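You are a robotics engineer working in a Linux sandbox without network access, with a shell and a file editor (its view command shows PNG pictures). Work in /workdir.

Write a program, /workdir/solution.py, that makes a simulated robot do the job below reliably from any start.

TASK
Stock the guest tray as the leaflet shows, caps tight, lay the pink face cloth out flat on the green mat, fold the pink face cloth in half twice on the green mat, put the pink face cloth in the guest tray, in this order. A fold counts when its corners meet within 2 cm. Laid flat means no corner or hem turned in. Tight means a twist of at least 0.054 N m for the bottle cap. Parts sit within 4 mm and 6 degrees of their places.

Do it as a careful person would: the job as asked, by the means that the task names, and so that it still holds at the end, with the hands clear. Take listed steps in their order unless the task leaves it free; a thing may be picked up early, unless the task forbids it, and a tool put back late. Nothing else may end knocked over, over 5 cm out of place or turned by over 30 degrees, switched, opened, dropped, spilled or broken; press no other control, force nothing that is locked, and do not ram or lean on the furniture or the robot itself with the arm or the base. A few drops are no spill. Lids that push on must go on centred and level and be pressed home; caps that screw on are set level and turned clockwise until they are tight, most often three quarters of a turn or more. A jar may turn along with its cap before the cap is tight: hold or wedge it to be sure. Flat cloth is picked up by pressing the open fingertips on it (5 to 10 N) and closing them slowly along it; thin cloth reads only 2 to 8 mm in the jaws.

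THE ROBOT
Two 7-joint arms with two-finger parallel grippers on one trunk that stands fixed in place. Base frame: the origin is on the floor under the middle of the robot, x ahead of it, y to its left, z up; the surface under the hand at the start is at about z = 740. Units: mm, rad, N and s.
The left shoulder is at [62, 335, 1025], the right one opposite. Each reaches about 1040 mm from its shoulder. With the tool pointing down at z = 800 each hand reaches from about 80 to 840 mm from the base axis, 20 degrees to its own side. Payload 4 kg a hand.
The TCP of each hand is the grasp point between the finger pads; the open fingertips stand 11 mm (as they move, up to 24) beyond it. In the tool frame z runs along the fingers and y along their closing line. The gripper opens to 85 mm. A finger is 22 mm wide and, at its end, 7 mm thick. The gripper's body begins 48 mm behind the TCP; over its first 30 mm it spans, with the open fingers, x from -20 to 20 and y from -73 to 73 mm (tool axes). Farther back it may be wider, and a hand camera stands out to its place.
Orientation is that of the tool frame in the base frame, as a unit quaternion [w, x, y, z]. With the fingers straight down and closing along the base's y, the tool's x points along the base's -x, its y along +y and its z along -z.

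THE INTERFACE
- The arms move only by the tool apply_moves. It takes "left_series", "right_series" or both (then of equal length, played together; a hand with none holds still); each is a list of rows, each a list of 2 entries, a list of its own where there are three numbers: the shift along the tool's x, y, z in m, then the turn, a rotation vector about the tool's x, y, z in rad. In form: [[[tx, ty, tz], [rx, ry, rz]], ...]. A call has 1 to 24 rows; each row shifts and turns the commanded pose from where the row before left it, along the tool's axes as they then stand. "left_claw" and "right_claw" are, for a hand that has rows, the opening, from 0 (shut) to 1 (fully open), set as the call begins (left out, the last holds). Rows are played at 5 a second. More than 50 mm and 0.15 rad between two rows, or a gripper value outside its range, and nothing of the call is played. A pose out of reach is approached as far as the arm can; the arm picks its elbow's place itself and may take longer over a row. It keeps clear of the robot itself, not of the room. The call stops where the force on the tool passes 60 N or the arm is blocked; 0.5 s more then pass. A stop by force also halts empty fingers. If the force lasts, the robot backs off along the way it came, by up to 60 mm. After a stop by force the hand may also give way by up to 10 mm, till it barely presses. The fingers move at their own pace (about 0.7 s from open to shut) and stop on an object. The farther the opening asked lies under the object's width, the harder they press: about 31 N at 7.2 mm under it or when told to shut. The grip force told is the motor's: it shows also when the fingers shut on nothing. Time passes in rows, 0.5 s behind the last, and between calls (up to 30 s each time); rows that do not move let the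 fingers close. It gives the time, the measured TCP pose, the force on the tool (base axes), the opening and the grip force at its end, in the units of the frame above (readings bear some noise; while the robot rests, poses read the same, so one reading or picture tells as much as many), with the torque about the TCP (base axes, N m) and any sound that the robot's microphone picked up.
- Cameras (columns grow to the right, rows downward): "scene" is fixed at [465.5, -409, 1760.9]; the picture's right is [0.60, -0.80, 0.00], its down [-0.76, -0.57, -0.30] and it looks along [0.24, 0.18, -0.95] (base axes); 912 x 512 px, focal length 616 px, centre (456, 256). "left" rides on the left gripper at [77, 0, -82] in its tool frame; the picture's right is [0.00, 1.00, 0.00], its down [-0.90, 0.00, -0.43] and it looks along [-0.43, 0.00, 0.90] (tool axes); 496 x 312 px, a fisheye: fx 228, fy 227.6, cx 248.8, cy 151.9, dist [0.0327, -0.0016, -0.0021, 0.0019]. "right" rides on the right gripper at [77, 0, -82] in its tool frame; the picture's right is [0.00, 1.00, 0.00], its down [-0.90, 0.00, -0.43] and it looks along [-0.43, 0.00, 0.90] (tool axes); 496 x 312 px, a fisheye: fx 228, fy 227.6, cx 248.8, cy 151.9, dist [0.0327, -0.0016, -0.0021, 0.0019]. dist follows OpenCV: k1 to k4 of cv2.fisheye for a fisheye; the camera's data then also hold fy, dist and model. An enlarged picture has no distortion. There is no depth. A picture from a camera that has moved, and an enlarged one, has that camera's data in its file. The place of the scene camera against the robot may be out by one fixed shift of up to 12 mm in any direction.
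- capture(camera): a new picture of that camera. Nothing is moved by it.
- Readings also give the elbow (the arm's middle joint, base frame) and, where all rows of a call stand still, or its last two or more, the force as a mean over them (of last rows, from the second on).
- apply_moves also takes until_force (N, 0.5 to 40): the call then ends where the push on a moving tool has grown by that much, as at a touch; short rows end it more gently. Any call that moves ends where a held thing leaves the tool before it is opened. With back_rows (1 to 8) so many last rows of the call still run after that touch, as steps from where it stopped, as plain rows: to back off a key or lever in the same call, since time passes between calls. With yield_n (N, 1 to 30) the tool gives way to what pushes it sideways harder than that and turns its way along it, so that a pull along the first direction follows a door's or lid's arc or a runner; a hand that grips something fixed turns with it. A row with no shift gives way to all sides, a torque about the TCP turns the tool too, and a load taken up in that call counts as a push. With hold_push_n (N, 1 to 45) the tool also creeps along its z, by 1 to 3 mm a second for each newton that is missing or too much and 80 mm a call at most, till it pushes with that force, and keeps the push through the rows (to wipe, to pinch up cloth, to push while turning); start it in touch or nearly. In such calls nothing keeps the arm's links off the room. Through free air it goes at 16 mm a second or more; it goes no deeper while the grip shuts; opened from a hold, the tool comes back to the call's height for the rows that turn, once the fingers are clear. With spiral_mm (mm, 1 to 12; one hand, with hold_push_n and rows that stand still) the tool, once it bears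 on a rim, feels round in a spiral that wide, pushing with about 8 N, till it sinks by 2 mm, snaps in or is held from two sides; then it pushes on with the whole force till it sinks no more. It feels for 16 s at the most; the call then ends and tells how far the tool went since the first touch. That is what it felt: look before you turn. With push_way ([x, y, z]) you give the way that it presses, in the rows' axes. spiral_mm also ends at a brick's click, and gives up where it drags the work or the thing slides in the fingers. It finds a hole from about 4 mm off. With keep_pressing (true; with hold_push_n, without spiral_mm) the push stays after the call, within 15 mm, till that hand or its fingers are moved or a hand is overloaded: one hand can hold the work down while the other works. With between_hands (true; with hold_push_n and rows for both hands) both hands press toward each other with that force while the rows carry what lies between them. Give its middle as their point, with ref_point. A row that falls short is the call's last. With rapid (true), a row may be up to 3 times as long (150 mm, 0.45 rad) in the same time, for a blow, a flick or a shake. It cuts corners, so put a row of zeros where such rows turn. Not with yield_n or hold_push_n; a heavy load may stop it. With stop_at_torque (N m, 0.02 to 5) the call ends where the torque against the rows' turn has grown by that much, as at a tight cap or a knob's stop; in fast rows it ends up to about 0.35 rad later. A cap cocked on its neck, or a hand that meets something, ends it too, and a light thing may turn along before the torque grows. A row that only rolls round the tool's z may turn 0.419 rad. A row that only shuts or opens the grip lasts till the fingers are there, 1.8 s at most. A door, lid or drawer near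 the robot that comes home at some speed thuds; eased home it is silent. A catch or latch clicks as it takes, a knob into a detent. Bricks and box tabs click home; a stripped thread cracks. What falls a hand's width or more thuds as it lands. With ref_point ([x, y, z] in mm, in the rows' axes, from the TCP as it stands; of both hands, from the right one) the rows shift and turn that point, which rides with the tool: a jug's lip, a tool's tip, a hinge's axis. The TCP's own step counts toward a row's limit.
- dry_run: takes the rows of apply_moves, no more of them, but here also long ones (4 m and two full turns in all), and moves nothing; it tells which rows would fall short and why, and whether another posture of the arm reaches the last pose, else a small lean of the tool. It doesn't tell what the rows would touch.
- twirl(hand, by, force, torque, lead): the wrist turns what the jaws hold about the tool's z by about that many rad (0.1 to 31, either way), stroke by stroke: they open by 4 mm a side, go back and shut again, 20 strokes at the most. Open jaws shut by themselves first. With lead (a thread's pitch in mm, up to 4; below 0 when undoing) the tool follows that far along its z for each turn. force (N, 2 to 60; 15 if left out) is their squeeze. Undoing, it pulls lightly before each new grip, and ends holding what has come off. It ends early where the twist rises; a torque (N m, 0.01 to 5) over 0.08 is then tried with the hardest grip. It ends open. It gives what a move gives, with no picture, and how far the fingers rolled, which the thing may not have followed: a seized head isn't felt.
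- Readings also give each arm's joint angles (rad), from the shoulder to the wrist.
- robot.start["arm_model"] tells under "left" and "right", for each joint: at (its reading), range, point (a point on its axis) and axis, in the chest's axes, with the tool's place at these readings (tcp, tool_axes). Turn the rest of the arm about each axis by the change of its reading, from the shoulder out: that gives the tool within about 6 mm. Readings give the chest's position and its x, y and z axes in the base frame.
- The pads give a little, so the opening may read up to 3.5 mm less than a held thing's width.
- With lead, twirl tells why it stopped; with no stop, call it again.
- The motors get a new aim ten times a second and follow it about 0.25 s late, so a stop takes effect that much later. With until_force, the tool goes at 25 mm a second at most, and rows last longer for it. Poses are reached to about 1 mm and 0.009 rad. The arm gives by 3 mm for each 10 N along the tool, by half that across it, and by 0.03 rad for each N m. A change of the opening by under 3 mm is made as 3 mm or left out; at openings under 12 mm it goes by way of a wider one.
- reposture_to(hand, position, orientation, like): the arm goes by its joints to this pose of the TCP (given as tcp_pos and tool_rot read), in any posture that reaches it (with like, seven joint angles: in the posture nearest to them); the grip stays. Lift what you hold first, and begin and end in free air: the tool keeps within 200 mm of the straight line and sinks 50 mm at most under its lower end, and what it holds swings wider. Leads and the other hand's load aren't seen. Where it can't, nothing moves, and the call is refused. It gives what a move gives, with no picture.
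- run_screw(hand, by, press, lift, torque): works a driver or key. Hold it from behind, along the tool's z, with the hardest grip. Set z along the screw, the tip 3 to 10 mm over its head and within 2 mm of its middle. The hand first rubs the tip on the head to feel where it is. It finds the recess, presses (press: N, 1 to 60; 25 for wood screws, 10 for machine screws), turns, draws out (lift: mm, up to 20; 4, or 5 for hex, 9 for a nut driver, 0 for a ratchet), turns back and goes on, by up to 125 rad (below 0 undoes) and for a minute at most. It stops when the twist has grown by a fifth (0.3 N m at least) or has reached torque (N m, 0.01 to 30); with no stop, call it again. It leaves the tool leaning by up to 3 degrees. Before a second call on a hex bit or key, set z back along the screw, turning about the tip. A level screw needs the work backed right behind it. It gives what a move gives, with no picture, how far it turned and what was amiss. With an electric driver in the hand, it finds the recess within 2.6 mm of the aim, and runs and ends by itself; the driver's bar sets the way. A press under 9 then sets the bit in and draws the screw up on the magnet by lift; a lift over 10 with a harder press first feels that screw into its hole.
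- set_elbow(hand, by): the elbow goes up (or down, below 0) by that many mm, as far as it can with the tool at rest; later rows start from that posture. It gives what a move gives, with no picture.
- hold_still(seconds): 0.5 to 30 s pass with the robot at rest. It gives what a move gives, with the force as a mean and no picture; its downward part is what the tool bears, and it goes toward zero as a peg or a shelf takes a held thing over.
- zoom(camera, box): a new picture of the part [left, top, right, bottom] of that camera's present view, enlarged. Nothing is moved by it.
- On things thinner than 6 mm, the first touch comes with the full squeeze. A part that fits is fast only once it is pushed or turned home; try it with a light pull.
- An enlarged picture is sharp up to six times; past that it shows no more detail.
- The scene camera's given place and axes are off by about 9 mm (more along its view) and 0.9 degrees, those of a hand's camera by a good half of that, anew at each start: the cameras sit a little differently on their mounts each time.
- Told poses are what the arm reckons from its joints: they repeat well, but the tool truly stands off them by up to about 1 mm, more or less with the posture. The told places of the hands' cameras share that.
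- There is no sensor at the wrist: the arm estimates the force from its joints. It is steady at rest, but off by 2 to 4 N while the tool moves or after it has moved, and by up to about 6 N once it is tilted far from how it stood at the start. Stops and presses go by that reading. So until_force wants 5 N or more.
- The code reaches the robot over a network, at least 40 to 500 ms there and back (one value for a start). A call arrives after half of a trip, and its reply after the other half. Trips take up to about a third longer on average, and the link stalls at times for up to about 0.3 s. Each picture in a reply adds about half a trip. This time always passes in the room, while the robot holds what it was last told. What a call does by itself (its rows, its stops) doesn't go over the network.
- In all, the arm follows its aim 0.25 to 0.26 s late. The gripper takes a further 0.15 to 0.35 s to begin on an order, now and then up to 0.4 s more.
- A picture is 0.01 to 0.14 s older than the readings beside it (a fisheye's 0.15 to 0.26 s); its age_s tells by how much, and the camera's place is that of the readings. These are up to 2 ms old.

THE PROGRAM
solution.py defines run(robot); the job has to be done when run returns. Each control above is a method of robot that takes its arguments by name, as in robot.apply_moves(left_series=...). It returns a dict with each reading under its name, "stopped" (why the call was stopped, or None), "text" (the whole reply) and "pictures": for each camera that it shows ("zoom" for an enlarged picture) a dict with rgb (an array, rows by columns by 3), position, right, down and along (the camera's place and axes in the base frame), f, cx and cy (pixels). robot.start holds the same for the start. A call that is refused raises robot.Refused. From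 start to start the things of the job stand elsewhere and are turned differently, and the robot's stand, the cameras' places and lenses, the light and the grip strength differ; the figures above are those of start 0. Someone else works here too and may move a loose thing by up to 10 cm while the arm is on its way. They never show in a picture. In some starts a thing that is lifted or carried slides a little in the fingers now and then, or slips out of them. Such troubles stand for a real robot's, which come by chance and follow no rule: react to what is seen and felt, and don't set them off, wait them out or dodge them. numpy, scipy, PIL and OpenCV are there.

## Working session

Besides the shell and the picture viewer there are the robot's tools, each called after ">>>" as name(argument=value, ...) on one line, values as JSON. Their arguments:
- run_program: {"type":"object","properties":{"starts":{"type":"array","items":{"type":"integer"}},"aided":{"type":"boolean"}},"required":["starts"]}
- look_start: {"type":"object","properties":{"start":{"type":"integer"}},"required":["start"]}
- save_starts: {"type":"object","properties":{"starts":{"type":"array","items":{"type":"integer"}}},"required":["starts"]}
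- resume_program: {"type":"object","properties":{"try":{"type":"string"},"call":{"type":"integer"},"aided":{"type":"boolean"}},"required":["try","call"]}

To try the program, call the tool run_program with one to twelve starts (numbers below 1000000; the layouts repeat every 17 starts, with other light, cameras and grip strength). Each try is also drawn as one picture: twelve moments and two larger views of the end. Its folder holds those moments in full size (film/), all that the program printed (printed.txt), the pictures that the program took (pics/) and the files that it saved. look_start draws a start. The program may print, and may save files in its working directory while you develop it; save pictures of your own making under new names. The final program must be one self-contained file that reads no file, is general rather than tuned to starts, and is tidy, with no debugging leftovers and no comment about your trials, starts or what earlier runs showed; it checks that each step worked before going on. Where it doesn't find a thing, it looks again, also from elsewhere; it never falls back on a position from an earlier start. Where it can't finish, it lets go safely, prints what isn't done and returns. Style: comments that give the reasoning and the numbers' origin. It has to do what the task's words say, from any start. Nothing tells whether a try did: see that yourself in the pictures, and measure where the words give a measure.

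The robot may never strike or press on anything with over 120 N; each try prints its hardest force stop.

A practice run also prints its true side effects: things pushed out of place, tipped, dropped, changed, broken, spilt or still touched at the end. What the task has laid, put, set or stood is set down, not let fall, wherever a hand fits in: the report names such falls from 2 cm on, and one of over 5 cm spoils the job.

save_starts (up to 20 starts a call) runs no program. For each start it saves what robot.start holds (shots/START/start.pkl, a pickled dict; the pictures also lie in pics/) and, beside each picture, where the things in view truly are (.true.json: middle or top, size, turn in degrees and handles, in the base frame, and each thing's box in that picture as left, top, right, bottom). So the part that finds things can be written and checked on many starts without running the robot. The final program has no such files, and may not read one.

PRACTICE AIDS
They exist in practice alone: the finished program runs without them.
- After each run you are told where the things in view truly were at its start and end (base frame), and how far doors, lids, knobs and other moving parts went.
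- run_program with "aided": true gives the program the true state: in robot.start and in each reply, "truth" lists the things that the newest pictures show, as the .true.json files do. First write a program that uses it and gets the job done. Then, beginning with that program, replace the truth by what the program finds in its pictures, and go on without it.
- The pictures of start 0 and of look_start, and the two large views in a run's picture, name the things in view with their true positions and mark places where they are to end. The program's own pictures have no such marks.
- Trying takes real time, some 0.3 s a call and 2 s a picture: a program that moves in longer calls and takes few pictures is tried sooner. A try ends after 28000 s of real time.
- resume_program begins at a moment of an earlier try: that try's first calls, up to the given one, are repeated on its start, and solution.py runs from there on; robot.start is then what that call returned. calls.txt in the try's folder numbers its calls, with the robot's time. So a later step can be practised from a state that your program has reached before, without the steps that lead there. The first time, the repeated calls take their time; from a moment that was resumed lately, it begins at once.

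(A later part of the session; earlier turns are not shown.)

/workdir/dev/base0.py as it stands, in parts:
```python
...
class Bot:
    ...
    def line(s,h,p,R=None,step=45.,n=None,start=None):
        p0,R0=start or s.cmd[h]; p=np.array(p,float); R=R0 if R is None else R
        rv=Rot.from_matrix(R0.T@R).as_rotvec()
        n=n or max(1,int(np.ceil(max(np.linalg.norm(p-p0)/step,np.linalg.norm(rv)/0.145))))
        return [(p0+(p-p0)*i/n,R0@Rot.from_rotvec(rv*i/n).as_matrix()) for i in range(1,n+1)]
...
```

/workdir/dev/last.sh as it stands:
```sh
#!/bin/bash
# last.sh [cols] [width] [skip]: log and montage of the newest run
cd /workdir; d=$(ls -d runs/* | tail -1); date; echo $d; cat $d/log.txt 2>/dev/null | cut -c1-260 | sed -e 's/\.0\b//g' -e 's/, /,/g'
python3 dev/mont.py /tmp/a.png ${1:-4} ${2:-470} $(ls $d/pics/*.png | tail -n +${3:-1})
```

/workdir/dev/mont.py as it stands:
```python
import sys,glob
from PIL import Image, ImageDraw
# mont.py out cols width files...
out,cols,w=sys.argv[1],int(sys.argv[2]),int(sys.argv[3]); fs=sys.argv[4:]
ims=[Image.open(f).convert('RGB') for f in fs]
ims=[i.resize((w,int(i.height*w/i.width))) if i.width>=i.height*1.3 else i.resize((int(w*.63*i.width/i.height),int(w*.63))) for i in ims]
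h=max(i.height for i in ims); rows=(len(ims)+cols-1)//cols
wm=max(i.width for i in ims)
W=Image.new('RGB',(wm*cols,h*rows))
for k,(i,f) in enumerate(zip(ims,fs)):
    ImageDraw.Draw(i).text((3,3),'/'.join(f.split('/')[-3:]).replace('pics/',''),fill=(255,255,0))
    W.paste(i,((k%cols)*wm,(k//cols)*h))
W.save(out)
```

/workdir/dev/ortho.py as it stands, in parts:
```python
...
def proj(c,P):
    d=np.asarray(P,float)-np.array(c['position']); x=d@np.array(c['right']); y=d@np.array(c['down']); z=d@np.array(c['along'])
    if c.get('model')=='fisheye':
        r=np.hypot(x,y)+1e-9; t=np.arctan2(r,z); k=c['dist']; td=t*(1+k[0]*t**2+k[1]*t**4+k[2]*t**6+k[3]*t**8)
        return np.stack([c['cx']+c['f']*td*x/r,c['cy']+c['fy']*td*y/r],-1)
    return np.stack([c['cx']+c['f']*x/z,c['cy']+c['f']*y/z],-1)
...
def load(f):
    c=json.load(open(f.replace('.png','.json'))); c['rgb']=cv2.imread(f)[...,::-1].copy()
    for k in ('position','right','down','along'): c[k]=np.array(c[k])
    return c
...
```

View /tmp/a.png

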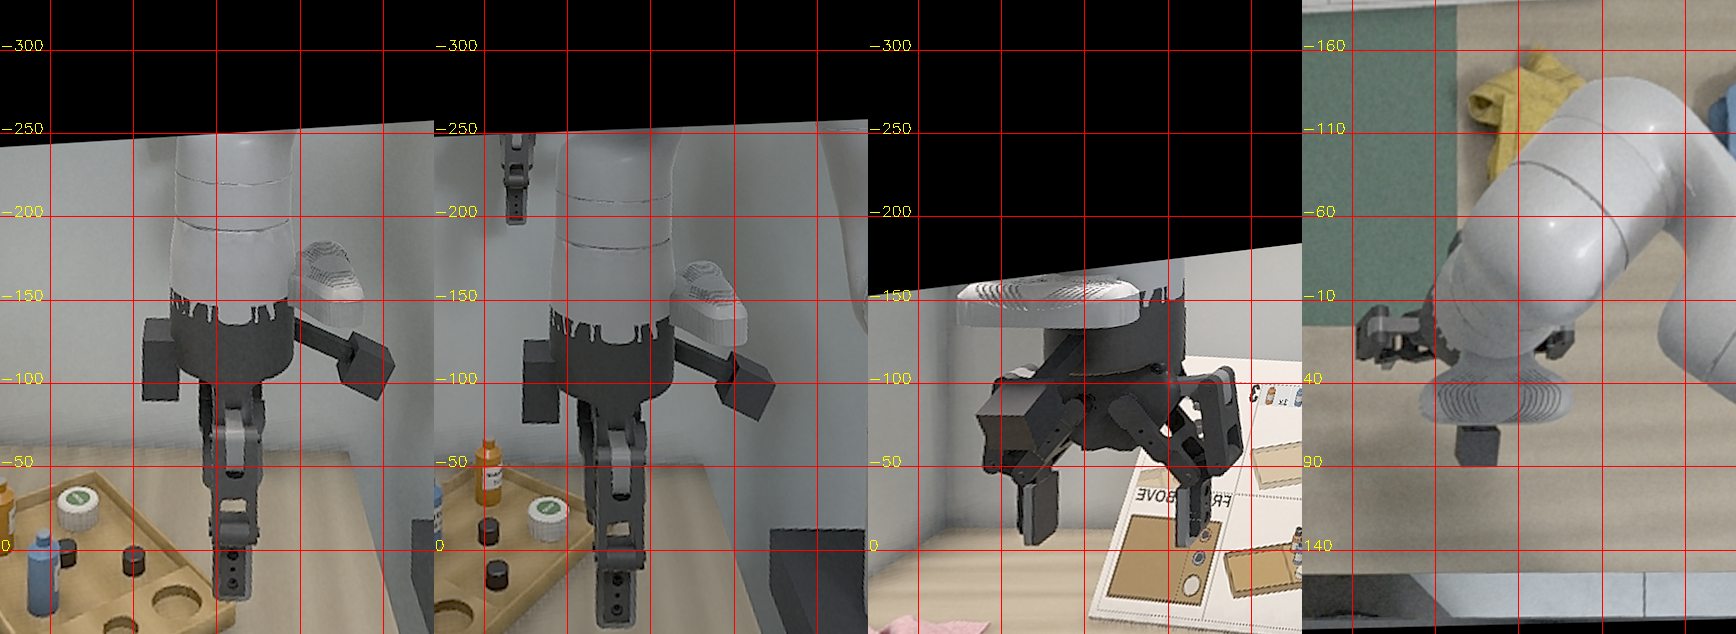

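```bash
cd /workdir/dev; cat > m1_motion.py <<'E'
import cv2
import numpy as np
from scipy import ndimage
from scipy.optimize import least_squares
from scipy.spatial.transform import Rotation

# Lengths are in mm and angles in degrees, all in the base frame.

# ---------------------------------------------------------------- geometry

HANDS = ('left', 'right')
TABLE = 740.0       # the counter's height, as the task gives it; contacts are felt, not assumed
SHOULDER = {'left': np.array([60.0, 330.0, 1025.0]), 'right': np.array([60.0, -330.0, 1025.0])}
TIP = 24.0          # the shut fingertips stand this far beyond the TCP
WRIST = 309.5       # wrist centre behind the TCP, from arm_model
REACH = (290.0, 718.0)  # shoulder to wrist; the links allow 244 to 735, the ends are kept spare


def unit(v):
    return np.asarray(v, float) / (np.linalg.norm(v) + 1e-12)


def way(angle):
    return np.array([np.cos(np.radians(angle)), np.sin(np.radians(angle))])


def heading(v):
    return float(np.degrees(np.arctan2(v[1], v[0])))


def wrap(angle, period=360.0):
    return (angle + period / 2) % period - period / 2


def perp(v):
    """The vector turned a quarter turn anticlockwise."""
    return np.array([-v[1], v[0]])


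def spin(angle):
    return np.column_stack([way(angle), perp(way(angle))])


def dist(a, b):
    return float(np.linalg.norm(np.asarray(a, float) - b))


def pose(xy, z, yaw, lean=(0.0, 0.0)):
    """A hand's pose as six numbers that can be blended linearly.

    xy and z place the shut fingertips. yaw is the heading of the camera's side of the hand; it
    is never wrapped, so a blend cannot cross the wrist's end stop, which lies where the camera
    points back along the arm. lean tips the fingers from straight down toward its direction.
    """
    return np.array([xy[0], xy[1], z, yaw, lean[0], lean[1]], float)


def shifted(p, xy=(0.0, 0.0), z=0.0):
    return p + np.array([xy[0], xy[1], z, 0.0, 0.0, 0.0])


def axes(p):
    lean = Rotation.from_rotvec(np.radians([p[5], -p[4], 0.0])).as_matrix()
    c, s = way(p[3])
    return lean @ np.array([[c, s, 0.0], [s, -c, 0.0], [0.0, 0.0, -1.0]])


def tcp(p):
    return p[:3] - TIP * axes(p)[:, 2]


def pose_of(position, matrix, near_yaw):
    z = matrix[:, 2]
    lean = unit(z[:2]) * np.degrees(np.arctan2(np.hypot(z[0], z[1]), -z[2]))
    upright = Rotation.from_rotvec(np.radians([-lean[1], lean[0], 0.0])).as_matrix() @ matrix
    tip = position + TIP * z
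    return pose(tip, tip[2], near_yaw + wrap(heading(upright[:, 0]) - near_yaw), lean)


def tip_rise(opening):
    """How far the tips draw back as the jaws open: they swing on 57 mm links, 13 mm in all."""
    return 56.9 - np.sqrt(57.15 ** 2 - (opening / 2 - 5.2) ** 2)


def hand_balls(p, opening):
    """Balls (centres, radii) that wrap the hand, measured from pictures of it."""
    half = opening / 2
    balls = [(0, 0, -75, 30), (84, 0, -98, 22), (55, 0, -115, 15),      # palm, camera, its stalk
             (-40, 0, -92, 22), (-40, 0, -118, 22), (0, 0, -310, 55)]   # box on the back, wrist
    balls += [(0, 0, z, 41) for z in range(-115, -290, -40)]
    for side in (-1, 1):
        balls += [(0, side * (half + 3), 10 - tip_rise(opening), 12),
                  (0, side * (half + 8), -15 - tip_rise(opening), 16),
                  (0, side * (30 + 0.5 * half), -52, 25), (0, side * 42, -82, 25),
                  (57, side * 24, -152, 28)]                            # sensor head
    balls = np.array(balls, float)
    return tcp(p) + balls[:, :3] @ axes(p).T, balls[:, 3]


def hand_gap(a, b, opening=40.0):
    (ca, ra), (cb, rb) = hand_balls(a, opening), hand_balls(b, opening)
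    return float((np.linalg.norm(ca[:, None] - cb, axis=2) - ra[:, None] - rb).min())


def arm_heading(hand, p):
    return heading(p[:2] - SHOULDER[hand][:2])


def stretch(hand, p):
    return dist(p[:3] - (TIP + WRIST) * axes(p)[:, 2], SHOULDER[hand])


def reachable(hand, p):
    return (REACH[0] <= stretch(hand, p) <= REACH[1]
            and abs(p[3] - arm_heading(hand, p)) <= 150)    # the wrist's stop is at 175


def leaned(hand, p):
    """The pose, leaning outward along the arm just as much as its reach asks."""
    p = p.copy()
    for _ in range(70):
        if stretch(hand, p) <= REACH[1]:
            break
        p[4:] += way(arm_heading(hand, p))
    return p


# ---------------------------------------------------------------- moving

class Trouble(Exception):
    """A step cannot be done; the text tells which."""


class Arms:
    """Plays absolute poses as the relative rows that apply_moves takes."""

    ROW_TIME, ROW_SHIFT, ROW_TURN, ROWS = 0.2, 48.0, 0.145, 24   # just inside the limits

    def __init__(self, robot):
        self.robot = robot
        self.now = robot.start
        self.aim = {h: pose((0, 0), 0, self.wrist_yaw(h)) for h in HANDS}
        self.aim = {h: self.measured(h) for h in HANDS}
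        self.adrift = set()     # hands whose commanded pose is only roughly known after a contact

    def wrist_yaw(self, hand):
        """The yaw to within a fraction of a turn, from the last joint, to fix its winding."""
        last = np.degrees(self.now[hand + '_joint angles'][6])
        return arm_heading(hand, self.now[hand + '_tcp_pos']) + (last if hand == 'right' else -last)

    def measured(self, hand):
        w, x, y, z = self.now[hand + '_tool_rot']
        return pose_of(np.array(self.now[hand + '_tcp_pos'], float),
                       Rotation.from_quat([x, y, z, w]).as_matrix(), self.aim[hand][3])

    def width(self, hand):
        return self.now[hand + '_gripper_width']

    def force(self, hand):
        return np.array(self.now.get(hand + '_mean force', self.now[hand + '_force']), float)

    def call(self, name, **args):
        self.now = getattr(self.robot, name)(**args)
        trace(self, name, args)  #DEV
        return self.now

    def resync(self, hand):
        self.aim[hand] = self.measured(hand)

    def play(self, tracks, opening=None, **options):
        """Plays lists of poses, one a row. Returns why the motion ended early, or None."""
        count = len(next(iter(tracks.values())))
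        calls = -(-count // self.ROWS)
        for part in np.array_split(np.arange(count), calls):
            args = dict(options)
            for hand, track in tracks.items():
                rows, last = [], self.aim[hand]
                for p in (track[i] for i in part):
                    turn = Rotation.from_matrix(axes(last).T @ axes(p)).as_rotvec()
                    shift = axes(last).T @ (tcp(p) - tcp(last)) / 1000
                    rows.append([shift.tolist(), turn.tolist()])
                    last = p
                args[hand + '_series'] = rows
                if opening is not None:
                    args[hand + '_claw'] = min(1.0, opening / 85.0)
            reply = self.call('apply_moves', **args)
            cut = reply['stopped'] or ('out of reach' if 'out of reach' in reply['text'] else None)
            for hand, track in tracks.items():
                self.aim[hand] = track[part[-1]].copy()
                touching = bool(cut) or 'hold_push_n' in options or 'yield_n' in options
                moved = dist(track[0][:3], track[part[-1]][:3]) > 5
                if touching or (hand in self.adrift and moved):
                    self.resync(hand)
                    (self.adrift.add if touching else self.adrift.discard)(hand)
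            if cut:
                return cut
        return None

    def glide(self, paths, speed=220.0, opening=None, **options):
        """Moves hands together through their waypoints, easing in and out."""
        knots = {h: np.vstack([self.aim[h], np.atleast_2d(path)]) for h, path in paths.items()}
        legs = np.full(len(next(iter(knots.values()))) - 1, 1e-6)       # rows for each leg
        for k in knots.values():
            for i, (a, b) in enumerate(zip(k[:-1], k[1:])):
                turn = np.radians(np.hypot(b[3] - a[3], dist(a[4:], b[4:])))
                shift = dist(a[:3], b[:3])
                legs[i] = max(legs[i], shift / (speed * self.ROW_TIME), turn / self.ROW_TURN,
                              (shift + TIP * turn) / self.ROW_SHIFT)
        marks = np.concatenate([[0.0], np.cumsum(legs)])
        count = int(np.ceil(marks[-1])) + (2 if marks[-1] > 1 else 0)
        while True:
            pace = np.minimum(1.0, np.minimum(np.arange(count) + 1, count - np.arange(count)) / 2.5)
            at = np.cumsum(pace) / pace.sum() * marks[-1]
            tracks = {h: np.column_stack([np.interp(at, marks, k[:, i]) for i in range(6)])
                      for h, k in knots.items()}
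            if all(self.fits(self.aim[h], track) for h, track in tracks.items()):
                return self.play(tracks, opening, **options)
            count += 1

    def fits(self, last, track):
        for p in track:
            turn = Rotation.from_matrix(axes(last).T @ axes(p)).magnitude()
            if turn > self.ROW_TURN + 0.003 or dist(tcp(p), tcp(last)) > self.ROW_SHIFT + 1:
                return False
            last = p
        return True

    def go(self, hand, path, speed=220.0, opening=None, **options):
        return self.glide({hand: path}, speed, opening, **options)

    def stay(self, hands, rows=1, opening=None, **options):
        """Rows without motion: for the fingers, a press, or a steady force reading."""
        return self.play({h: [self.aim[h]] * rows for h in hands}, opening, **options)
E
cat > m9_dev.py <<'E'

# ---------------------------------------------------------------- development only
import time
T0 = time.time()
def log(*a):
    def f(x):
        if isinstance(x, np.ndarray): return str(np.round(x, 1).tolist())
        if isinstance(x, float): return f'{x:.2f}'
        return str(x)
    open('log.txt', 'a').write(' '.join(f(x) for x in a) + '\n')
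def trace(s, name, args):
    r = s.now
    extra = [l[:170] for l in r['text'].split('\n') if not l.startswith(('left_', 'right_', 'chest', 'clock', 'left joints', 'right joints', 'stops so far'))]
    hs = [h for h in HANDS if h + '_series' in args or args.get('hand') == h] or ['right']
    opt = {k: v for k, v in args.items() if 'series' not in k and 'claw' not in k and k != 'hand'}
    for h in hs:
        open('trace.txt', 'a').write(f"[{time.time()-T0:.0f}/{r['clock']}] {name[:5]} {h[0]} {np.round(s.measured(h),1).tolist()} F {r[h+'_force']} Tz {r[h+'_torque'][2]} w {r[h+'_gripper_width']} {r[h+'_grip_force']} {opt or ''} {extra if extra and h==hs[0] else ''}\n")
    if extra: log('  !', r['clock'], extra)
def truth(r, name):
    return [t for t in r.get('truth', []) if t['name'] == name]
_sc = []
def peek(robot, p=(630, -115, 760), half=220, tag=''):
    if not _sc: _sc.append(robot.start.get('pictures', {}).get('scene') or robot.capture(camera='scene')['pictures']['scene'])
    c = _sc[0]
    d = np.array(p, float) - c['position']; z = d @ c['along']
    u = c['cx'] + c['f'] * (d @ c['right']) / z; v = c['cy'] + c['f'] * (d @ c['down']) / z; k = c['f'] * half / z
    r = robot.zoom(camera='scene', box=[int(max(0, u - k)), int(max(0, v - k * .8)), int(min(912, u + k)), int(min(512, v + k * .8))])
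    for t in truth(r, 'pink face cloth'):
        log('cloth', tag, t['own_corners'], t['top_z'], t['lies_open'])
        return np.array(t['own_corners'])
E
cat > x_cloth.py <<'E'
def pinch_pose(xy, yaw, lean, w, z=TABLE + 4):
    p = pose(xy, z, yaw, lean * way(yaw)); R = axes(p)
    p[:3] += R[:, 2] * tip_rise(w) + R[:, 0] * 11 * np.clip(R[2, 0] / .1, -1, 1)
    return p
def pinch(a, spec, w=40, push=7):
    a.glide({h: shifted(p, z=40) for h, p in spec.items()}, opening=w)
    a.glide({h: shifted(p, z=1) for h, p in spec.items()}, 60)
    a.stay(spec, 3, hold_push_n=push)
    a.stay(spec, 2, opening=0, hold_push_n=push)
E
cat > e1.py <<'E'
def run(robot):
    a=Arms(robot)
    r=a.aim['right']
    a.go('right',pose((430,-170),765,10,30*way(90)),60)
    c=peek(robot)
    g=c[0][:2]+np.array([5,-24])
    p=pinch_pose(g,-80,20,40)
    log('gap',hand_gap(p,a.aim['right']), reachable('left',p))
    a.go('left',shifted(p,(0,40),100))
    pinch(a,{'left':p})
    robot.capture(camera='left')
    L=lambda x,y,z: leaned('left',pose((x,y),z,-45,20*way(-90)))
    R=lambda x,y,z: leaned('right',pose((x,y),z,45,20*way(90)))
    a.glide({'left':[shifted(a.aim['left'],z=30),L(560,-30,1040)],'right':[shifted(a.aim['right'],z=30),R(540,-210,1040)]},120)
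    peek(robot,(560,-115,900))
    a.glide({'left':L(560,-10,1040),'right':R(560,-220,1040)},50)
    peek(robot,(560,-115,900))
    for k in range(4):
        a.go('left',shifted(a.aim['left'],(0,8)),20)
        log(a.force('left'),a.force('right'),a.width('left'))
        peek(robot,(560,-115,900))
E
cat > x.sh <<'E'
cd /workdir/dev; cat m1_motion.py m9_dev.py x_cloth.py e1.py > ../solution.py; python3 -c "import ast;ast.parse(open('../solution.py').read())"
E
sh x.sh
```

```text
(no output)
```

>>> resume_program(try="005_start10", call=21, aided=true)

```text
start 10: the program ran to its end; ended at 64 s after 21 calls; force stops 0; side effects: face cloth is still touched; picture: runs/009_start10/film.png
truly, at the start (base frame, mm): guest tray middle [485.0, -407.0, 750.0], turned 104.0 degrees; little shampoo bottle middle [420.0, -338.0, 780.0], turned 104.0 degrees; little lotion bottle middle [444.0, -434.0, 780.0], turned 104.0 degrees; round soap middle [505.0, -321.0, 757.0], turned 104.0 degrees; bottle cap middle [478.0, -380.0, 753.0], turned 104.0 degrees; bottle cap middle [538.0, -414.0, 753.0], turned 104.0 degrees; pink face cloth middle [806.0, -405.0, 762.0], its own corners [[806.0, -327.0, 746.0], [753.0, -410.0, 743.0], [825.0, -544.0, 743.0], [881.0, -325.0, 744.0]], 33% lying open; green mat top [640.0, -115.0, 740.0], turned -90.0 degrees; guest tray inside top [476.0, -374.0, 745.0], turned 104.0 degrees; yellow t-shirt middle [624.0, 155.0, 763.0], its own corners (two of the hem, then the upper outer ends) [[535.0, 135.0, 742.0], [605.0, 76.0, 755.0], [679.0, 67.0, 751.0], [589.0, 256.0, 741.0]], the middle of its top edge [731.0, 122.0, 754.0], 24% lying open
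truly, at the end (base frame, mm): guest tray middle [485.0, -407.0, 750.0], turned 104.0 degrees; little shampoo bottle middle [420.0, -338.0, 780.0], turned 104.0 degrees; little lotion bottle middle [444.0, -434.0, 780.0], turned 104.0 degrees; round soap middle [505.0, -321.0, 757.0], turned 104.0 degrees; bottle cap middle [478.0, -380.0, 753.0], turned 104.0 degrees; bottle cap middle [538.0, -414.0, 753.0], turned 104.0 degrees; pink face cloth middle [555.0, -230.0, 854.0], its own corners [[520.0, -192.0, 800.0], [527.0, -209.0, 743.0], [631.0, -213.0, 788.0], [552.0, -207.0, 1039.0]], 15% lying open; green mat top [640.0, -115.0, 740.0], turned -90.0 degrees; guest tray inside top [476.0, -374.0, 745.0], turned 104.0 degrees; yellow t-shirt middle [624.0, 155.0, 763.0], its own corners (two of the hem, then the upper outer ends) [[535.0, 135.0, 742.0], [605.0, 76.0, 755.0], [679.0, 67.0, 751.0], [589.0, 256.0, 741.0]], the middle of its top edge [731.0, 122.0, 754.0], 24% lying open; guest tray leaflet middle [923.0, -54.0, 873.0], turned -97.0 degrees
```

```bash
cd /workdir; dev/last.sh 4 470 2; head -8 runs/$(ls runs | tail -1)/trace.txt
```

```text
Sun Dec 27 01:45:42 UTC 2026
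runs/009_start10
cloth  [[532,-85,743],[640,-148,743],[679,-170,774],[432,-156,768]] 774.00 0.37
gap 26.99 True
cloth  [[520,-163,825],[548,-17,799],[604,-97,914],[534,-185,1045]] 1049.00 0.17
  ! 56.90 ['stopped in row 6 (left hand): the held thing left the tool; the commanded pose is now the measured one']
cloth  [[461,-342,845],[530,-219,743],[603,-321,811],[552,-208,1035]] 1043.00 0.19
[-0.6,-2.4,-0.2] [1.2,-1,0.4] 0.00
cloth  [[514,-198,799],[527,-209,743],[612,-168,786],[552,-207,1039]] 1043.00 0.17
[-2,-1.2,0.1] [1.3,-0.9,0.4] 0.00
cloth  [[519,-193,800],[527,-209,743],[627,-210,787],[552,-207,1039]] 1043.00 0.15
[-0.7,-1.9,-1.7] [1.2,-1.1,0.5] 0.00
cloth  [[517,-194,800],[527,-209,743],[626,-200,786],[552,-207,1039]] 1043.00 0.15
[-1.5,-1.4,-1.5] [1.2,-1.1,0.5] 0.00
cloth  [[521,-191,800],[527,-209,743],[632,-215,788],[552,-207,1039]] 1043.00 0.15
[21/37.6] apply r [430.3, -170.2, 765.9, 9.7, 0.1, 29.8] F [1.6, 0.1, 0.4] Tz 0.04 w 2.8 25.3  
[31/40.6] apply l [539.0, -80.0, 846.1, -80.0, 3.4, -19.4] F [-2.8, 0.8, -0.9] Tz 0.14 w 85.0 0.1  
[35/42.5] apply l [538.1, -119.3, 786.1, -79.9, 3.5, -19.6] F [-1.4, 0.3, -0.5] Tz 0.15 w 39.9 0.1  
[41/44.4] apply l [538.6, -120.3, 750.1, -80.0, 3.7, -19.8] F [-2.3, -1.1, 4.4] Tz 0.16 w 39.9 0.3  
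[45/45.6] apply l [539.2, -120.7, 749.4, -79.9, 3.8, -19.9] F [-2.8, 0.5, 6.1] Tz 0.12 w 40.2 0.7 {'hold_push_n': 7} 
[71/51.4] apply l [540.1, -121.2, 750.5, -80.1, 4.0, -19.9] F [1.5, 0.4, 7.5] Tz -0.07 w 5.9 6.2 {'hold_push_n': 7} 
[87/55.2] apply l [553.6, -44.1, 1037.9, -46.4, -1.4, -21.1] F [-4.8, -20.0, -1.7] Tz -0.05 w 4.5 24.9  
[87/55.2] apply r [539.2, -198.8, 1043.9, 45.1, 0.6, 21.2] F [4.3, 18.6, 1.2] Tz -0.45 w 3.1 24.7  
```

View /tmp/a.png

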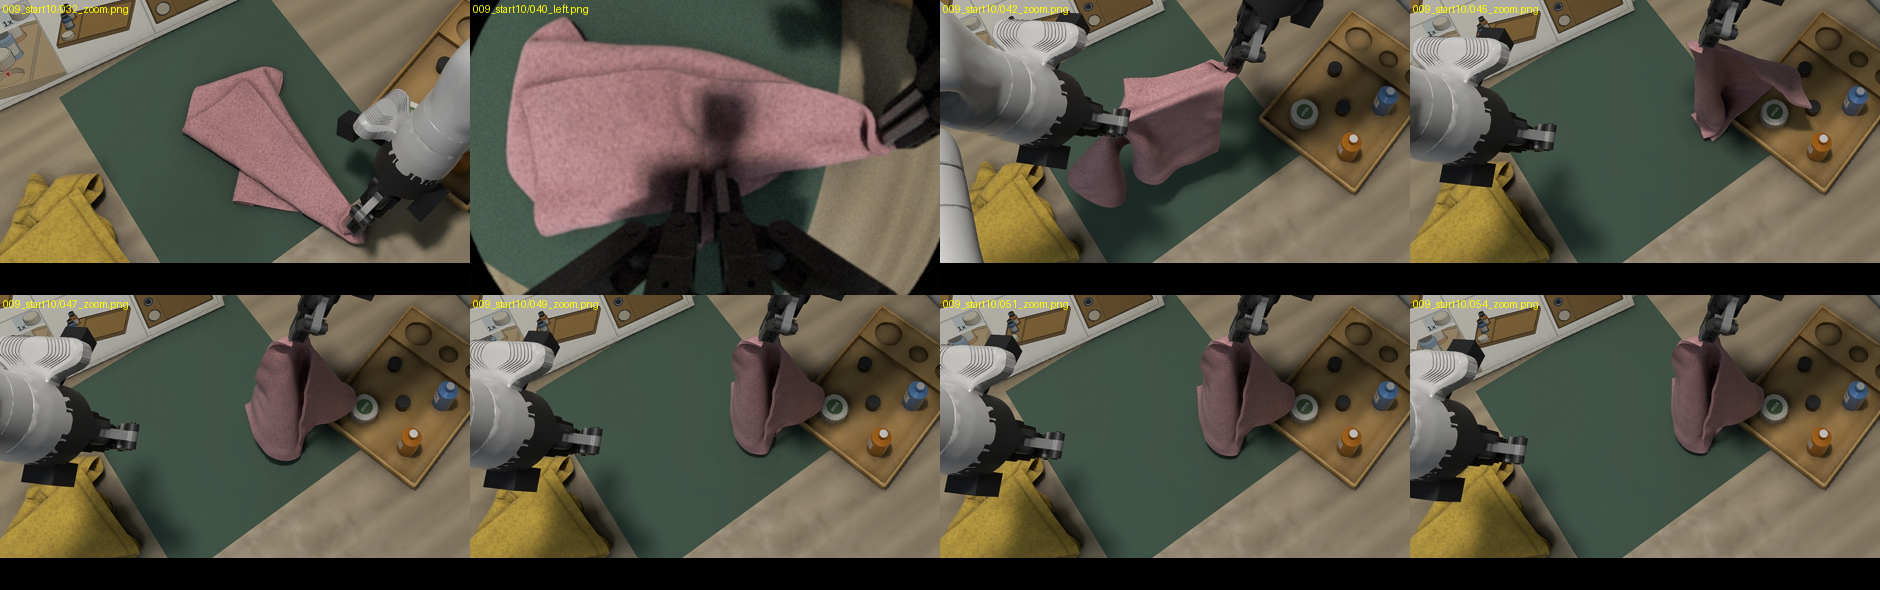

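```bash
cd /workdir/dev; cat > /tmp/h.py <<'E'
import sys; sys.path.insert(0,'/workdir/dev')
from ortho import *
im=np.full((900,900,3),255,np.uint8)
def pt(a,b): return (int(450+a*280),int(300-b*280))
for v in np.arange(-2,2,.25):
    cv2.line(im,pt(v,-3),pt(v,3),(225,)*3 if v else (0,0,0)); cv2.line(im,pt(-3,v),pt(3,v),(225,)*3 if v else (0,0,0))
for i in range(17):
    s=pickle.load(open(f'../shots/{i}/start.pkl','rb'))
    T={}
    for cam in ('scene','left','right'):
        for t in json.load(open(f'../shots/{i}/pics/000_{cam}.true.json'))['things']: T[t['name']]=t
    m=np.array(T['green mat']['top']); tr=T['guest tray']; a=np.radians(tr['yaw']); u=np.array([np.cos(a),np.sin(a),0])
    P={'pink':(np.array(T['pink face cloth']['centre'])+[0,0,15],(255,0,255)),'mat':(m+[40,0,0],(0,160,0)),'wood':(m+[-290,-60,0],(150,150,150)),
       'tray':(np.array(tr['centre'])-u*65+[0,0,5],(0,80,140)),'or':(np.array(T['little shampoo bottle']['centre'])+[0,0,20],(0,140,255)),'blue':(np.array(T['little lotion bottle']['centre'])+[0,0,20],(255,0,0)),
       'wall':(m+[100,-485,100],(0,0,0)),'yel':(m+[0,240,30],(0,220,220))}
    for cam in ('scene','left','right'):
        c=s['pictures'][cam]
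        for k,(p,col) in P.items():
            x,y=proj(c,p).astype(int)
            if not(5<x<c['rgb'].shape[1]-5 and 5<y<c['rgb'].shape[0]-5): continue
            r=2 if k in('or','blue') else 4
            v=np.median(c['rgb'][y-r:y+r+1,x-r:x+r+1].reshape(-1,3),0)+4
            if v.max()<40: continue
            cv2.circle(im,pt(np.log(v[0]/v[1]),np.log(v[2]/v[1])),3,col,-1 if cam=='scene' else 1)
cv2.imwrite('/tmp/a.png',im[100:800,150:800])
E
python3 /tmp/h.py
```

```text
(no output)
```

View /tmp/a.png

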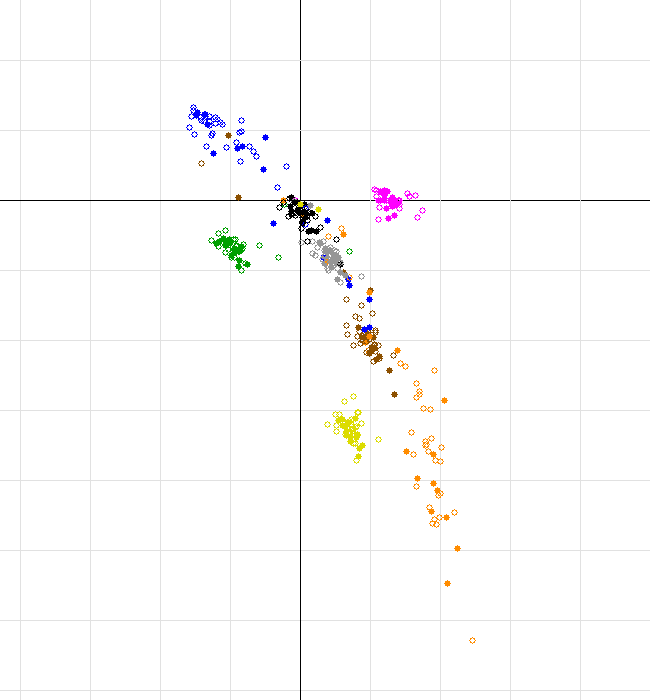

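```bash
cd /workdir/dev; cat > m2_vision.py <<'E'


# ---------------------------------------------------------------- pictures

CAMERA_AT = np.array([77.0, 0.0, -82.0])    # a hand's camera in the tool frame


class View:
    """A picture with its camera. fix is the mount's error: a shift and a turn in camera axes."""

    def __init__(self, picture, fix):
        self.picture = picture
        self.rgb = picture['rgb']
        told = np.column_stack([picture['right'], picture['down'], picture['along']])
        self.place = np.asarray(picture['position'], float) + told @ fix[:3]
        self.axes = told @ Rotation.from_rotvec(np.radians(fix[3:])).as_matrix()
        self.focal = np.array([picture['f'], picture.get('fy', picture['f'])])
        self.centre = np.array([picture['cx'], picture['cy']]) - 0.5    # pixel 0 spans 0 to 1
        self.fisheye = picture.get('model') == 'fisheye'

    def bend(self, angle):
        k, t = self.picture['dist'], angle ** 2
        return angle * (1 + t * (k[0] + t * (k[1] + t * (k[2] + t * k[3]))))

    def pixel(self, points):
        d = (np.asarray(points, float) - self.place) @ self.axes
        if self.fisheye:
            r = np.hypot(d[..., 0], d[..., 1]) + 1e-9
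            scale = self.bend(np.minimum(np.arctan2(r, d[..., 2]), 1.5)) / r
        else:
            scale = 1 / np.maximum(d[..., 2], 1e-3)
        return self.centre + self.focal * d[..., :2] * scale[..., None]

    def ray(self, pixels):
        d = (np.asarray(pixels, float) - self.centre) / self.focal
        if self.fisheye:
            r = np.hypot(d[..., 0], d[..., 1]) + 1e-9
            angle = r.copy()
            for _ in range(6):
                angle = angle + (r - self.bend(angle))
            d = d * (np.tan(angle) / r)[..., None]
        return np.concatenate([d, np.ones_like(d[..., :1])], -1) @ self.axes.T

    def ground(self, pixels, z):
        """Where the pixels' rays meet the level z."""
        ray = self.ray(pixels)
        return self.place[:2] + ray[..., :2] * ((z - self.place[2]) / ray[..., 2:])

    def lifted(self, xy, seen_at, truly_at):
        """Where points that were mapped at one level lie if they truly are at another."""
        share = (self.place[2] - truly_at) / (self.place[2] - seen_at)
        return self.place[:2] + (np.asarray(xy) - self.place[:2]) * share

    def sample(self, points, image=None):
        uv = self.pixel(points).astype(np.float32)
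        flat = uv.reshape(len(uv), -1, 2)
        out = cv2.remap(self.rgb if image is None else image, flat, None, cv2.INTER_LINEAR)
        return out.reshape(uv.shape[:-1] + out.shape[2:])


def at_level(xy, z):
    xy = np.asarray(xy, float)
    return np.concatenate([xy, np.broadcast_to(z, xy.shape[:-1])[..., None]], -1)


def chroma(rgb):
    """log(red / green) and log(blue / green): these change little with light and shade."""
    logs = np.log(rgb.astype(np.float32) + 4)
    return logs[..., 0] - logs[..., 1], logs[..., 2] - logs[..., 1]


class Plan:
    """A view redrawn as seen from straight above, true for things at the level z."""

    def __init__(self, view, middle, half, z, step=1.0):
        self.view, self.z, self.step = view, z, step
        self.origin = np.asarray(middle[:2], float) - half
        count = int(2 * half / step) + 1
        self.grid = self.origin + step * np.stack(np.meshgrid(*[np.arange(count)] * 2), -1)
        points = at_level(self.grid, z)
        self.rgb = view.sample(points)
        self.seen = view.sample(points, np.full(view.rgb.shape[:2], 255, np.uint8)) == 255
        smooth = cv2.GaussianBlur(self.rgb.astype(np.float32), (0, 0), 0.9)
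        self.grey = smooth.mean(2)
        self.red, self.blue = chroma(smooth)
        # Wood, tray, orange and greys all lie on one line in chroma; across it the pink cloth
        # reads about +0.32 and the green mat about -0.35.
        self.rosy = self.red + 0.6 * self.blue
        self.lit = self.seen & (self.grey > 0.25 * np.median(self.grey[self.seen], overwrite_input=True)
                                if self.seen.any() else False)

    def index(self, xy):
        return (np.asarray(xy, float) - self.origin) / self.step

    def value(self, image, xy):
        ij = self.index(xy)
        return ndimage.map_coordinates(image.astype(np.float32), [ij[..., 1], ij[..., 0]], order=1)

    def tidy(self, mask, size):
        """Removes specks, then fills cracks, of about this size."""
        k = cv2.getStructuringElement(cv2.MORPH_ELLIPSE, (int(size / self.step) | 1,) * 2)
        mask = cv2.morphologyEx(mask.astype(np.uint8), cv2.MORPH_OPEN, k)
        return cv2.morphologyEx(mask, cv2.MORPH_CLOSE, k) > 0

    def outlines(self, mask, least):
        """The outlines of the mask's patches of at least this area, the largest first."""
        found = cv2.findContours(mask.astype(np.uint8), cv2.RETR_EXTERNAL, cv2.CHAIN_APPROX_NONE)[0]
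        lines = [self.origin + self.step * c[:, 0].astype(float) for c in found]
        return sorted((c for c in lines if area(c) >= least), key=area, reverse=True)

    def pink(self):
        sure = self.tidy(self.lit & (self.rosy > 0.16) & (self.blue > -0.3), 7)
        if not sure.any():
            return sure
        # The white balance follows what fills the picture, so the cut follows the cloth's own hue.
        cut = np.median(self.rosy[sure]) - 0.17
        near = ndimage.binary_dilation(sure, iterations=int(10 / self.step))
        return self.tidy(self.lit & near & (self.rosy > cut) & (self.blue > -0.35), 2)

    def green(self):
        return self.tidy(self.lit & (self.rosy < -0.15) & (self.red < -0.06) & (self.blue < 0.05), 3)


def area(outline):
    return abs(cv2.contourArea(np.asarray(outline, np.float32)))


def evened(outline):
    """The outline anticlockwise, lightly smoothed, with a point every millimetre."""
    if cv2.contourArea(outline.astype(np.float32), True) < 0:
        outline = outline[::-1]
    ring = ndimage.gaussian_filter1d(outline, 1.0, axis=0, mode='wrap')
    ring = np.vstack([ring, ring[:1]])
    along = np.concatenate([[0], np.cumsum(np.linalg.norm(np.diff(ring, axis=0), axis=1))])
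    at = np.arange(0, along[-1] - 0.5)
    return np.column_stack([np.interp(at, along, ring[:, i]) for i in (0, 1)])


class Eyes:
    """Takes pictures and keeps each camera's mounting error."""

    def __init__(self, arms):
        self.arms = arms
        self.fix = {camera: np.zeros(6) for camera in HANDS + ('scene',)}
        self.scene = None

    def capture(self, camera):
        picture = self.arms.robot.capture(camera=camera)['pictures'][camera]
        if camera == 'scene':
            self.scene = picture
        return View(picture, self.fix[camera])

    def lens(self, camera):
        """The camera's whole view as it now stands, for aiming an enlargement; no picture."""
        if camera == 'scene':
            return View(self.scene, self.fix[camera]) if self.scene else self.capture(camera)
        p = self.arms.measured(camera)
        own = axes(p) @ np.array([[0, -0.902, -0.431], [1, 0, 0], [0, -0.431, 0.902]])
        if camera not in self.__dict__.setdefault('models', {}):
            self.models[camera] = self.capture(camera).picture
        return View(dict(self.models[camera], position=tcp(p) + axes(p) @ CAMERA_AT,
                         right=own[:, 0], down=own[:, 1], along=own[:, 2]), self.fix[camera])

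    def close_up(self, camera, middle, half, z):
        """An enlarged picture that takes in the disc of this radius."""
        lens = self.lens(camera)
        ring = lens.pixel(at_level(middle[:2] + half * way(np.arange(0, 360, 15)).T, z))
        size = lens.rgb.shape[1::-1]
        low = np.clip(ring.min(0), 0, np.subtract(size, 24))
        high = np.clip(ring.max(0), low + 24, size)
        reply = self.arms.robot.zoom(camera=camera, box=[int(v) for v in (*low, *high)])
        note_truth(reply)  #DEV
        return View(reply['pictures']['zoom'], self.fix[camera])


def vantage(hand, xy, height, yaw=None, aside=10.0):
    """A pose that puts the hand's camera this high straight above a point.

    The camera looks 25.5 degrees inward of the fingers, and they fill its picture from about
    10 degrees below its axis on. So the hand leans till the point shows above the axis.
    """
    if yaw is None:
        yaw = arm_heading(hand, xy)
    p = pose(xy, 0, yaw, (25.5 + aside) * way(yaw))
    p[:3] += at_level(xy, TABLE + height) - (tcp(p) + axes(p) @ CAMERA_AT)
    return p
E
cat >> m9_dev.py <<'E'
TRUTH = {}
def note_truth(r):
    TRUTH.clear()
    for t in r.get('truth', []): TRUTH.setdefault(t['name'], []).append(t)
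    for t in truth(r, 'pink face cloth'): log('  true', t['own_corners'], t['top_z'], t['lies_open'])
_n = [0]
def draw(plan, tag, lines=(), dots=(), text=''):
    k = max(1, int(round(480 / plan.rgb.shape[0])))
    im = np.clip(plan.rgb * (130 / max(30, plan.grey[plan.seen].mean() if plan.seen.any() else 30)), 0, 255).astype(np.uint8)
    im = cv2.resize(im, None, fx=k, fy=k)
    px = lambda p: np.round((plan.index(p) + .5) * k - .5).astype(np.int32)
    cols = [(0, 255, 255), (255, 255, 0), (255, 0, 0), (0, 0, 255)]
    for i, l in enumerate(lines): cv2.polylines(im, [px(l)], True, cols[i % 4], 1)
    for i, ds in enumerate(dots):
        for d in ds: cv2.circle(im, tuple(px(d[:2]).tolist()), 4 + 2 * i, cols[(i + 1) % 4], 1)
    im = np.ascontiguousarray(im.transpose(1, 0, 2)[::-1, ::-1])
    _n[0] += 1
    cv2.putText(im, f'{_n[0]} {tag} {text}', (3, 26), 0, .45, (255, 255, 255), 1)
    cv2.imwrite(f'v{_n[0]:03d}_{tag}.png', im[..., ::-1])
E
cat >> x_cloth.py <<'E'
def see(a,e,hand,xy,tag,half=230,height=400):
    a.go(hand,vantage(hand,xy,height))
    v=e.close_up(hand,np.array(xy),half,TABLE)
    pl=Plan(v,xy,half,TABLE+5)
    o=evened(pl.outlines(pl.pink(),3000)[0])
    draw(pl,tag,[o],[TRUTH['pink face cloth'][0]['own_corners']] if TRUTH else [])
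    return o
def taut(a,limit):
    l,r=a.aim['left'],a.aim['right']; d=l[:2]-r[:2]; u=unit(d); more=limit-np.linalg.norm(d)
    cut=a.glide({'left':shifted(l,u*more/2),'right':shifted(r,-u*more/2)},25,until_force=5)
    log('taut',cut,dist(a.measured('left')[:3],a.measured('right')[:3]),a.force('left'),a.force('right'))
    if cut: a.glide({'left':shifted(a.aim['left'],-u*5),'right':shifted(a.aim['right'],u*5)},40)
    log('eased',dist(a.measured('left')[:3],a.measured('right')[:3]),a.force('left'),a.force('right'))
    return dist(a.measured('left')[:3],a.measured('right')[:3])
E
cat > e1.py <<'E'
def run(robot):
    a=Arms(robot); e=Eyes(a)
    a.go('right',pose((430,-170),765,10,30*way(90)),60)
    o=see(a,e,'left',(600,-115),'kite')
    A=a.aim['right'][:2]
    S=o[np.argmax(o@unit([.5,1]))]; g=S+unit(o.mean(0)-S)*22
    log('S',S,g)
    p=pinch_pose(g,-45,15,40)
    pinch(a,{'left':p})
    log('w',a.width('left'))
    d=dist(g,A)-20
    L=lambda x,y,z: leaned('left',pose((x,y),z,-45,20*way(-90)))
    R=lambda x,y,z: leaned('right',pose((x,y),z,45,20*way(90)))
    a.glide({'left':[shifted(a.aim['left'],z=30),L(700,-115+d/2,1030)],'right':[shifted(a.aim['right'],z=30),R(700,-115-d/2,1030)]},120)
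    d=taut(a,360)
    peek(robot,(700,-115,900))
    a.glide({'left':[L(690,-115+d/2,990),L(470,-115+d/2,775),L(450,-115+d/2,765)],'right':[R(690,-115-d/2,990),R(470,-115-d/2,775),R(450,-115-d/2,765)]},120)
    peek(robot)
    a.stay(['left'],3,opening=40)
    a.go('left',shifted(a.aim['left'],(0,20),50))
    o=see(a,e,'left',(600,-115),'fold')
E
sed -i 's/m1_motion.py m9/m1_motion.py m2_vision.py m9/' x.sh; sh x.sh
cat > last.sh <<'E'
#!/bin/bash
# last.sh cols width what: log and montage of the newest run (what: v = drawn plans, p = pictures, both by default)
cd /workdir; d=${4:-$(ls -d runs/* | tail -1)}; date; echo $d; cat $d/log.txt 2>/dev/null | cut -c1-260 | sed -e 's/\.0\+\b//g' -e 's/, /,/g'
case ${3:-b} in v) f=$(ls $d/v*.png);; p) f=$(ls $d/pics/*.png | grep -v 000_);; b) f="$(ls $d/v*.png) $(ls $d/pics/*zoom.png)";; esac
python3 dev/mont.py /tmp/a.png ${1:-4} ${2:-470} $f
E
python3 - <<'E'
s=open('mont.py').read()
s=s.replace("ims=[i.resize((w,int(i.height*w/i.width))) if i.width>=i.height*1.3 else i.resize((int(w*.63*i.width/i.height),int(w*.63))) for i in ims]",
"sq=any(i.width<i.height*1.3 for i in ims)\nims=[i.crop(((i.width-i.height)//2,0,(i.width+i.height)//2,i.height)) if sq and i.width>i.height*1.7 else i for i in ims]\nims=[i.resize((w,int(i.height*w/i.width))) for i in ims]")
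open('mont.py','w').write(s)
E
```

```text
(no output)
```

>>> resume_program(try="005_start10", call=21, aided=true)

```text
start 10: the program ran to its end; ended at 70 s after 19 calls; force stops 0; side effects: face cloth is still touched; picture: runs/010_start10/film.png
truly, at the start (base frame, mm): guest tray middle [485.0, -407.0, 750.0], turned 104.0 degrees; little shampoo bottle middle [420.0, -338.0, 780.0], turned 104.0 degrees; little lotion bottle middle [444.0, -434.0, 780.0], turned 104.0 degrees; round soap middle [505.0, -321.0, 757.0], turned 104.0 degrees; bottle cap middle [478.0, -380.0, 753.0], turned 104.0 degrees; bottle cap middle [538.0, -414.0, 753.0], turned 104.0 degrees; pink face cloth middle [806.0, -405.0, 762.0], its own corners [[806.0, -327.0, 746.0], [753.0, -410.0, 743.0], [825.0, -544.0, 743.0], [881.0, -325.0, 744.0]], 33% lying open; green mat top [640.0, -115.0, 740.0], turned -90.0 degrees; guest tray inside top [476.0, -374.0, 745.0], turned 104.0 degrees; yellow t-shirt middle [624.0, 155.0, 763.0], its own corners (two of the hem, then the upper outer ends) [[535.0, 135.0, 742.0], [605.0, 76.0, 755.0], [679.0, 67.0, 751.0], [589.0, 256.0, 741.0]], the middle of its top edge [731.0, 122.0, 754.0], 24% lying open
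truly, at the end (base frame, mm): guest tray middle [485.0, -407.0, 750.0], turned 104.0 degrees; little shampoo bottle middle [420.0, -338.0, 780.0], turned 104.0 degrees; little lotion bottle middle [444.0, -434.0, 780.0], turned 104.0 degrees; round soap middle [505.0, -321.0, 757.0], turned 104.0 degrees; bottle cap middle [478.0, -380.0, 753.0], turned 104.0 degrees; bottle cap middle [538.0, -414.0, 753.0], turned 104.0 degrees; pink face cloth middle [499.0, -86.0, 746.0], its own corners [[640.0, -186.0, 743.0], [573.0, 84.0, 743.0], [516.0, 5.0, 753.0], [443.0, -229.0, 765.0]], 70% lying open; green mat top [640.0, -115.0, 740.0], turned -90.0 degrees; guest tray inside top [476.0, -374.0, 745.0], turned 104.0 degrees; yellow t-shirt middle [624.0, 155.0, 763.0], its own corners (two of the hem, then the upper outer ends) [[535.0, 135.0, 742.0], [605.0, 76.0, 755.0], [679.0, 67.0, 751.0], [589.0, 256.0, 741.0]], the middle of its top edge [731.0, 122.0, 754.0], 24% lying open; guest tray leaflet middle [923.0, -54.0, 873.0], turned -97.0 degrees
```

```bash
cd /workdir; dev/last.sh 3 460
```

```text
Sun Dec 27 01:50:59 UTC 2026
runs/010_start10
  true [[532,-85,743],[640,-148,743],[679,-170,774],[432,-157,768]] 774 0.37
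S [674,-66.4] [657.3,-80.8]
w 7.70
  ! 58.40 ["stopped in row 6 (left hand): the force on the tool changed by as much as was asked; the commanded pose now lies on the row's line,as far along as the tool got"]
taut stopped in row 6 (left hand): the force on the tool changed by as much as was asked; the commanded pose now lies on the row's line,as far along as the tool got 255.76 [-0.8,-3.8,0.3] [1.6,2,-0.3]
eased 248.34 [-1.8,-2,0.4] [1.9,0.3,0]
cloth  [[684,-186,806],[657,47,876],[753,-6,974],[692,-227,1031]] 1042 0.17
cloth  [[637,-186,743],[575,85,743],[520,7,754],[443,-229,765]] 781 0.67
  true [[640,-186,743],[573,84,743],[516,5,753],[443,-229,765]] 768 0.70
```

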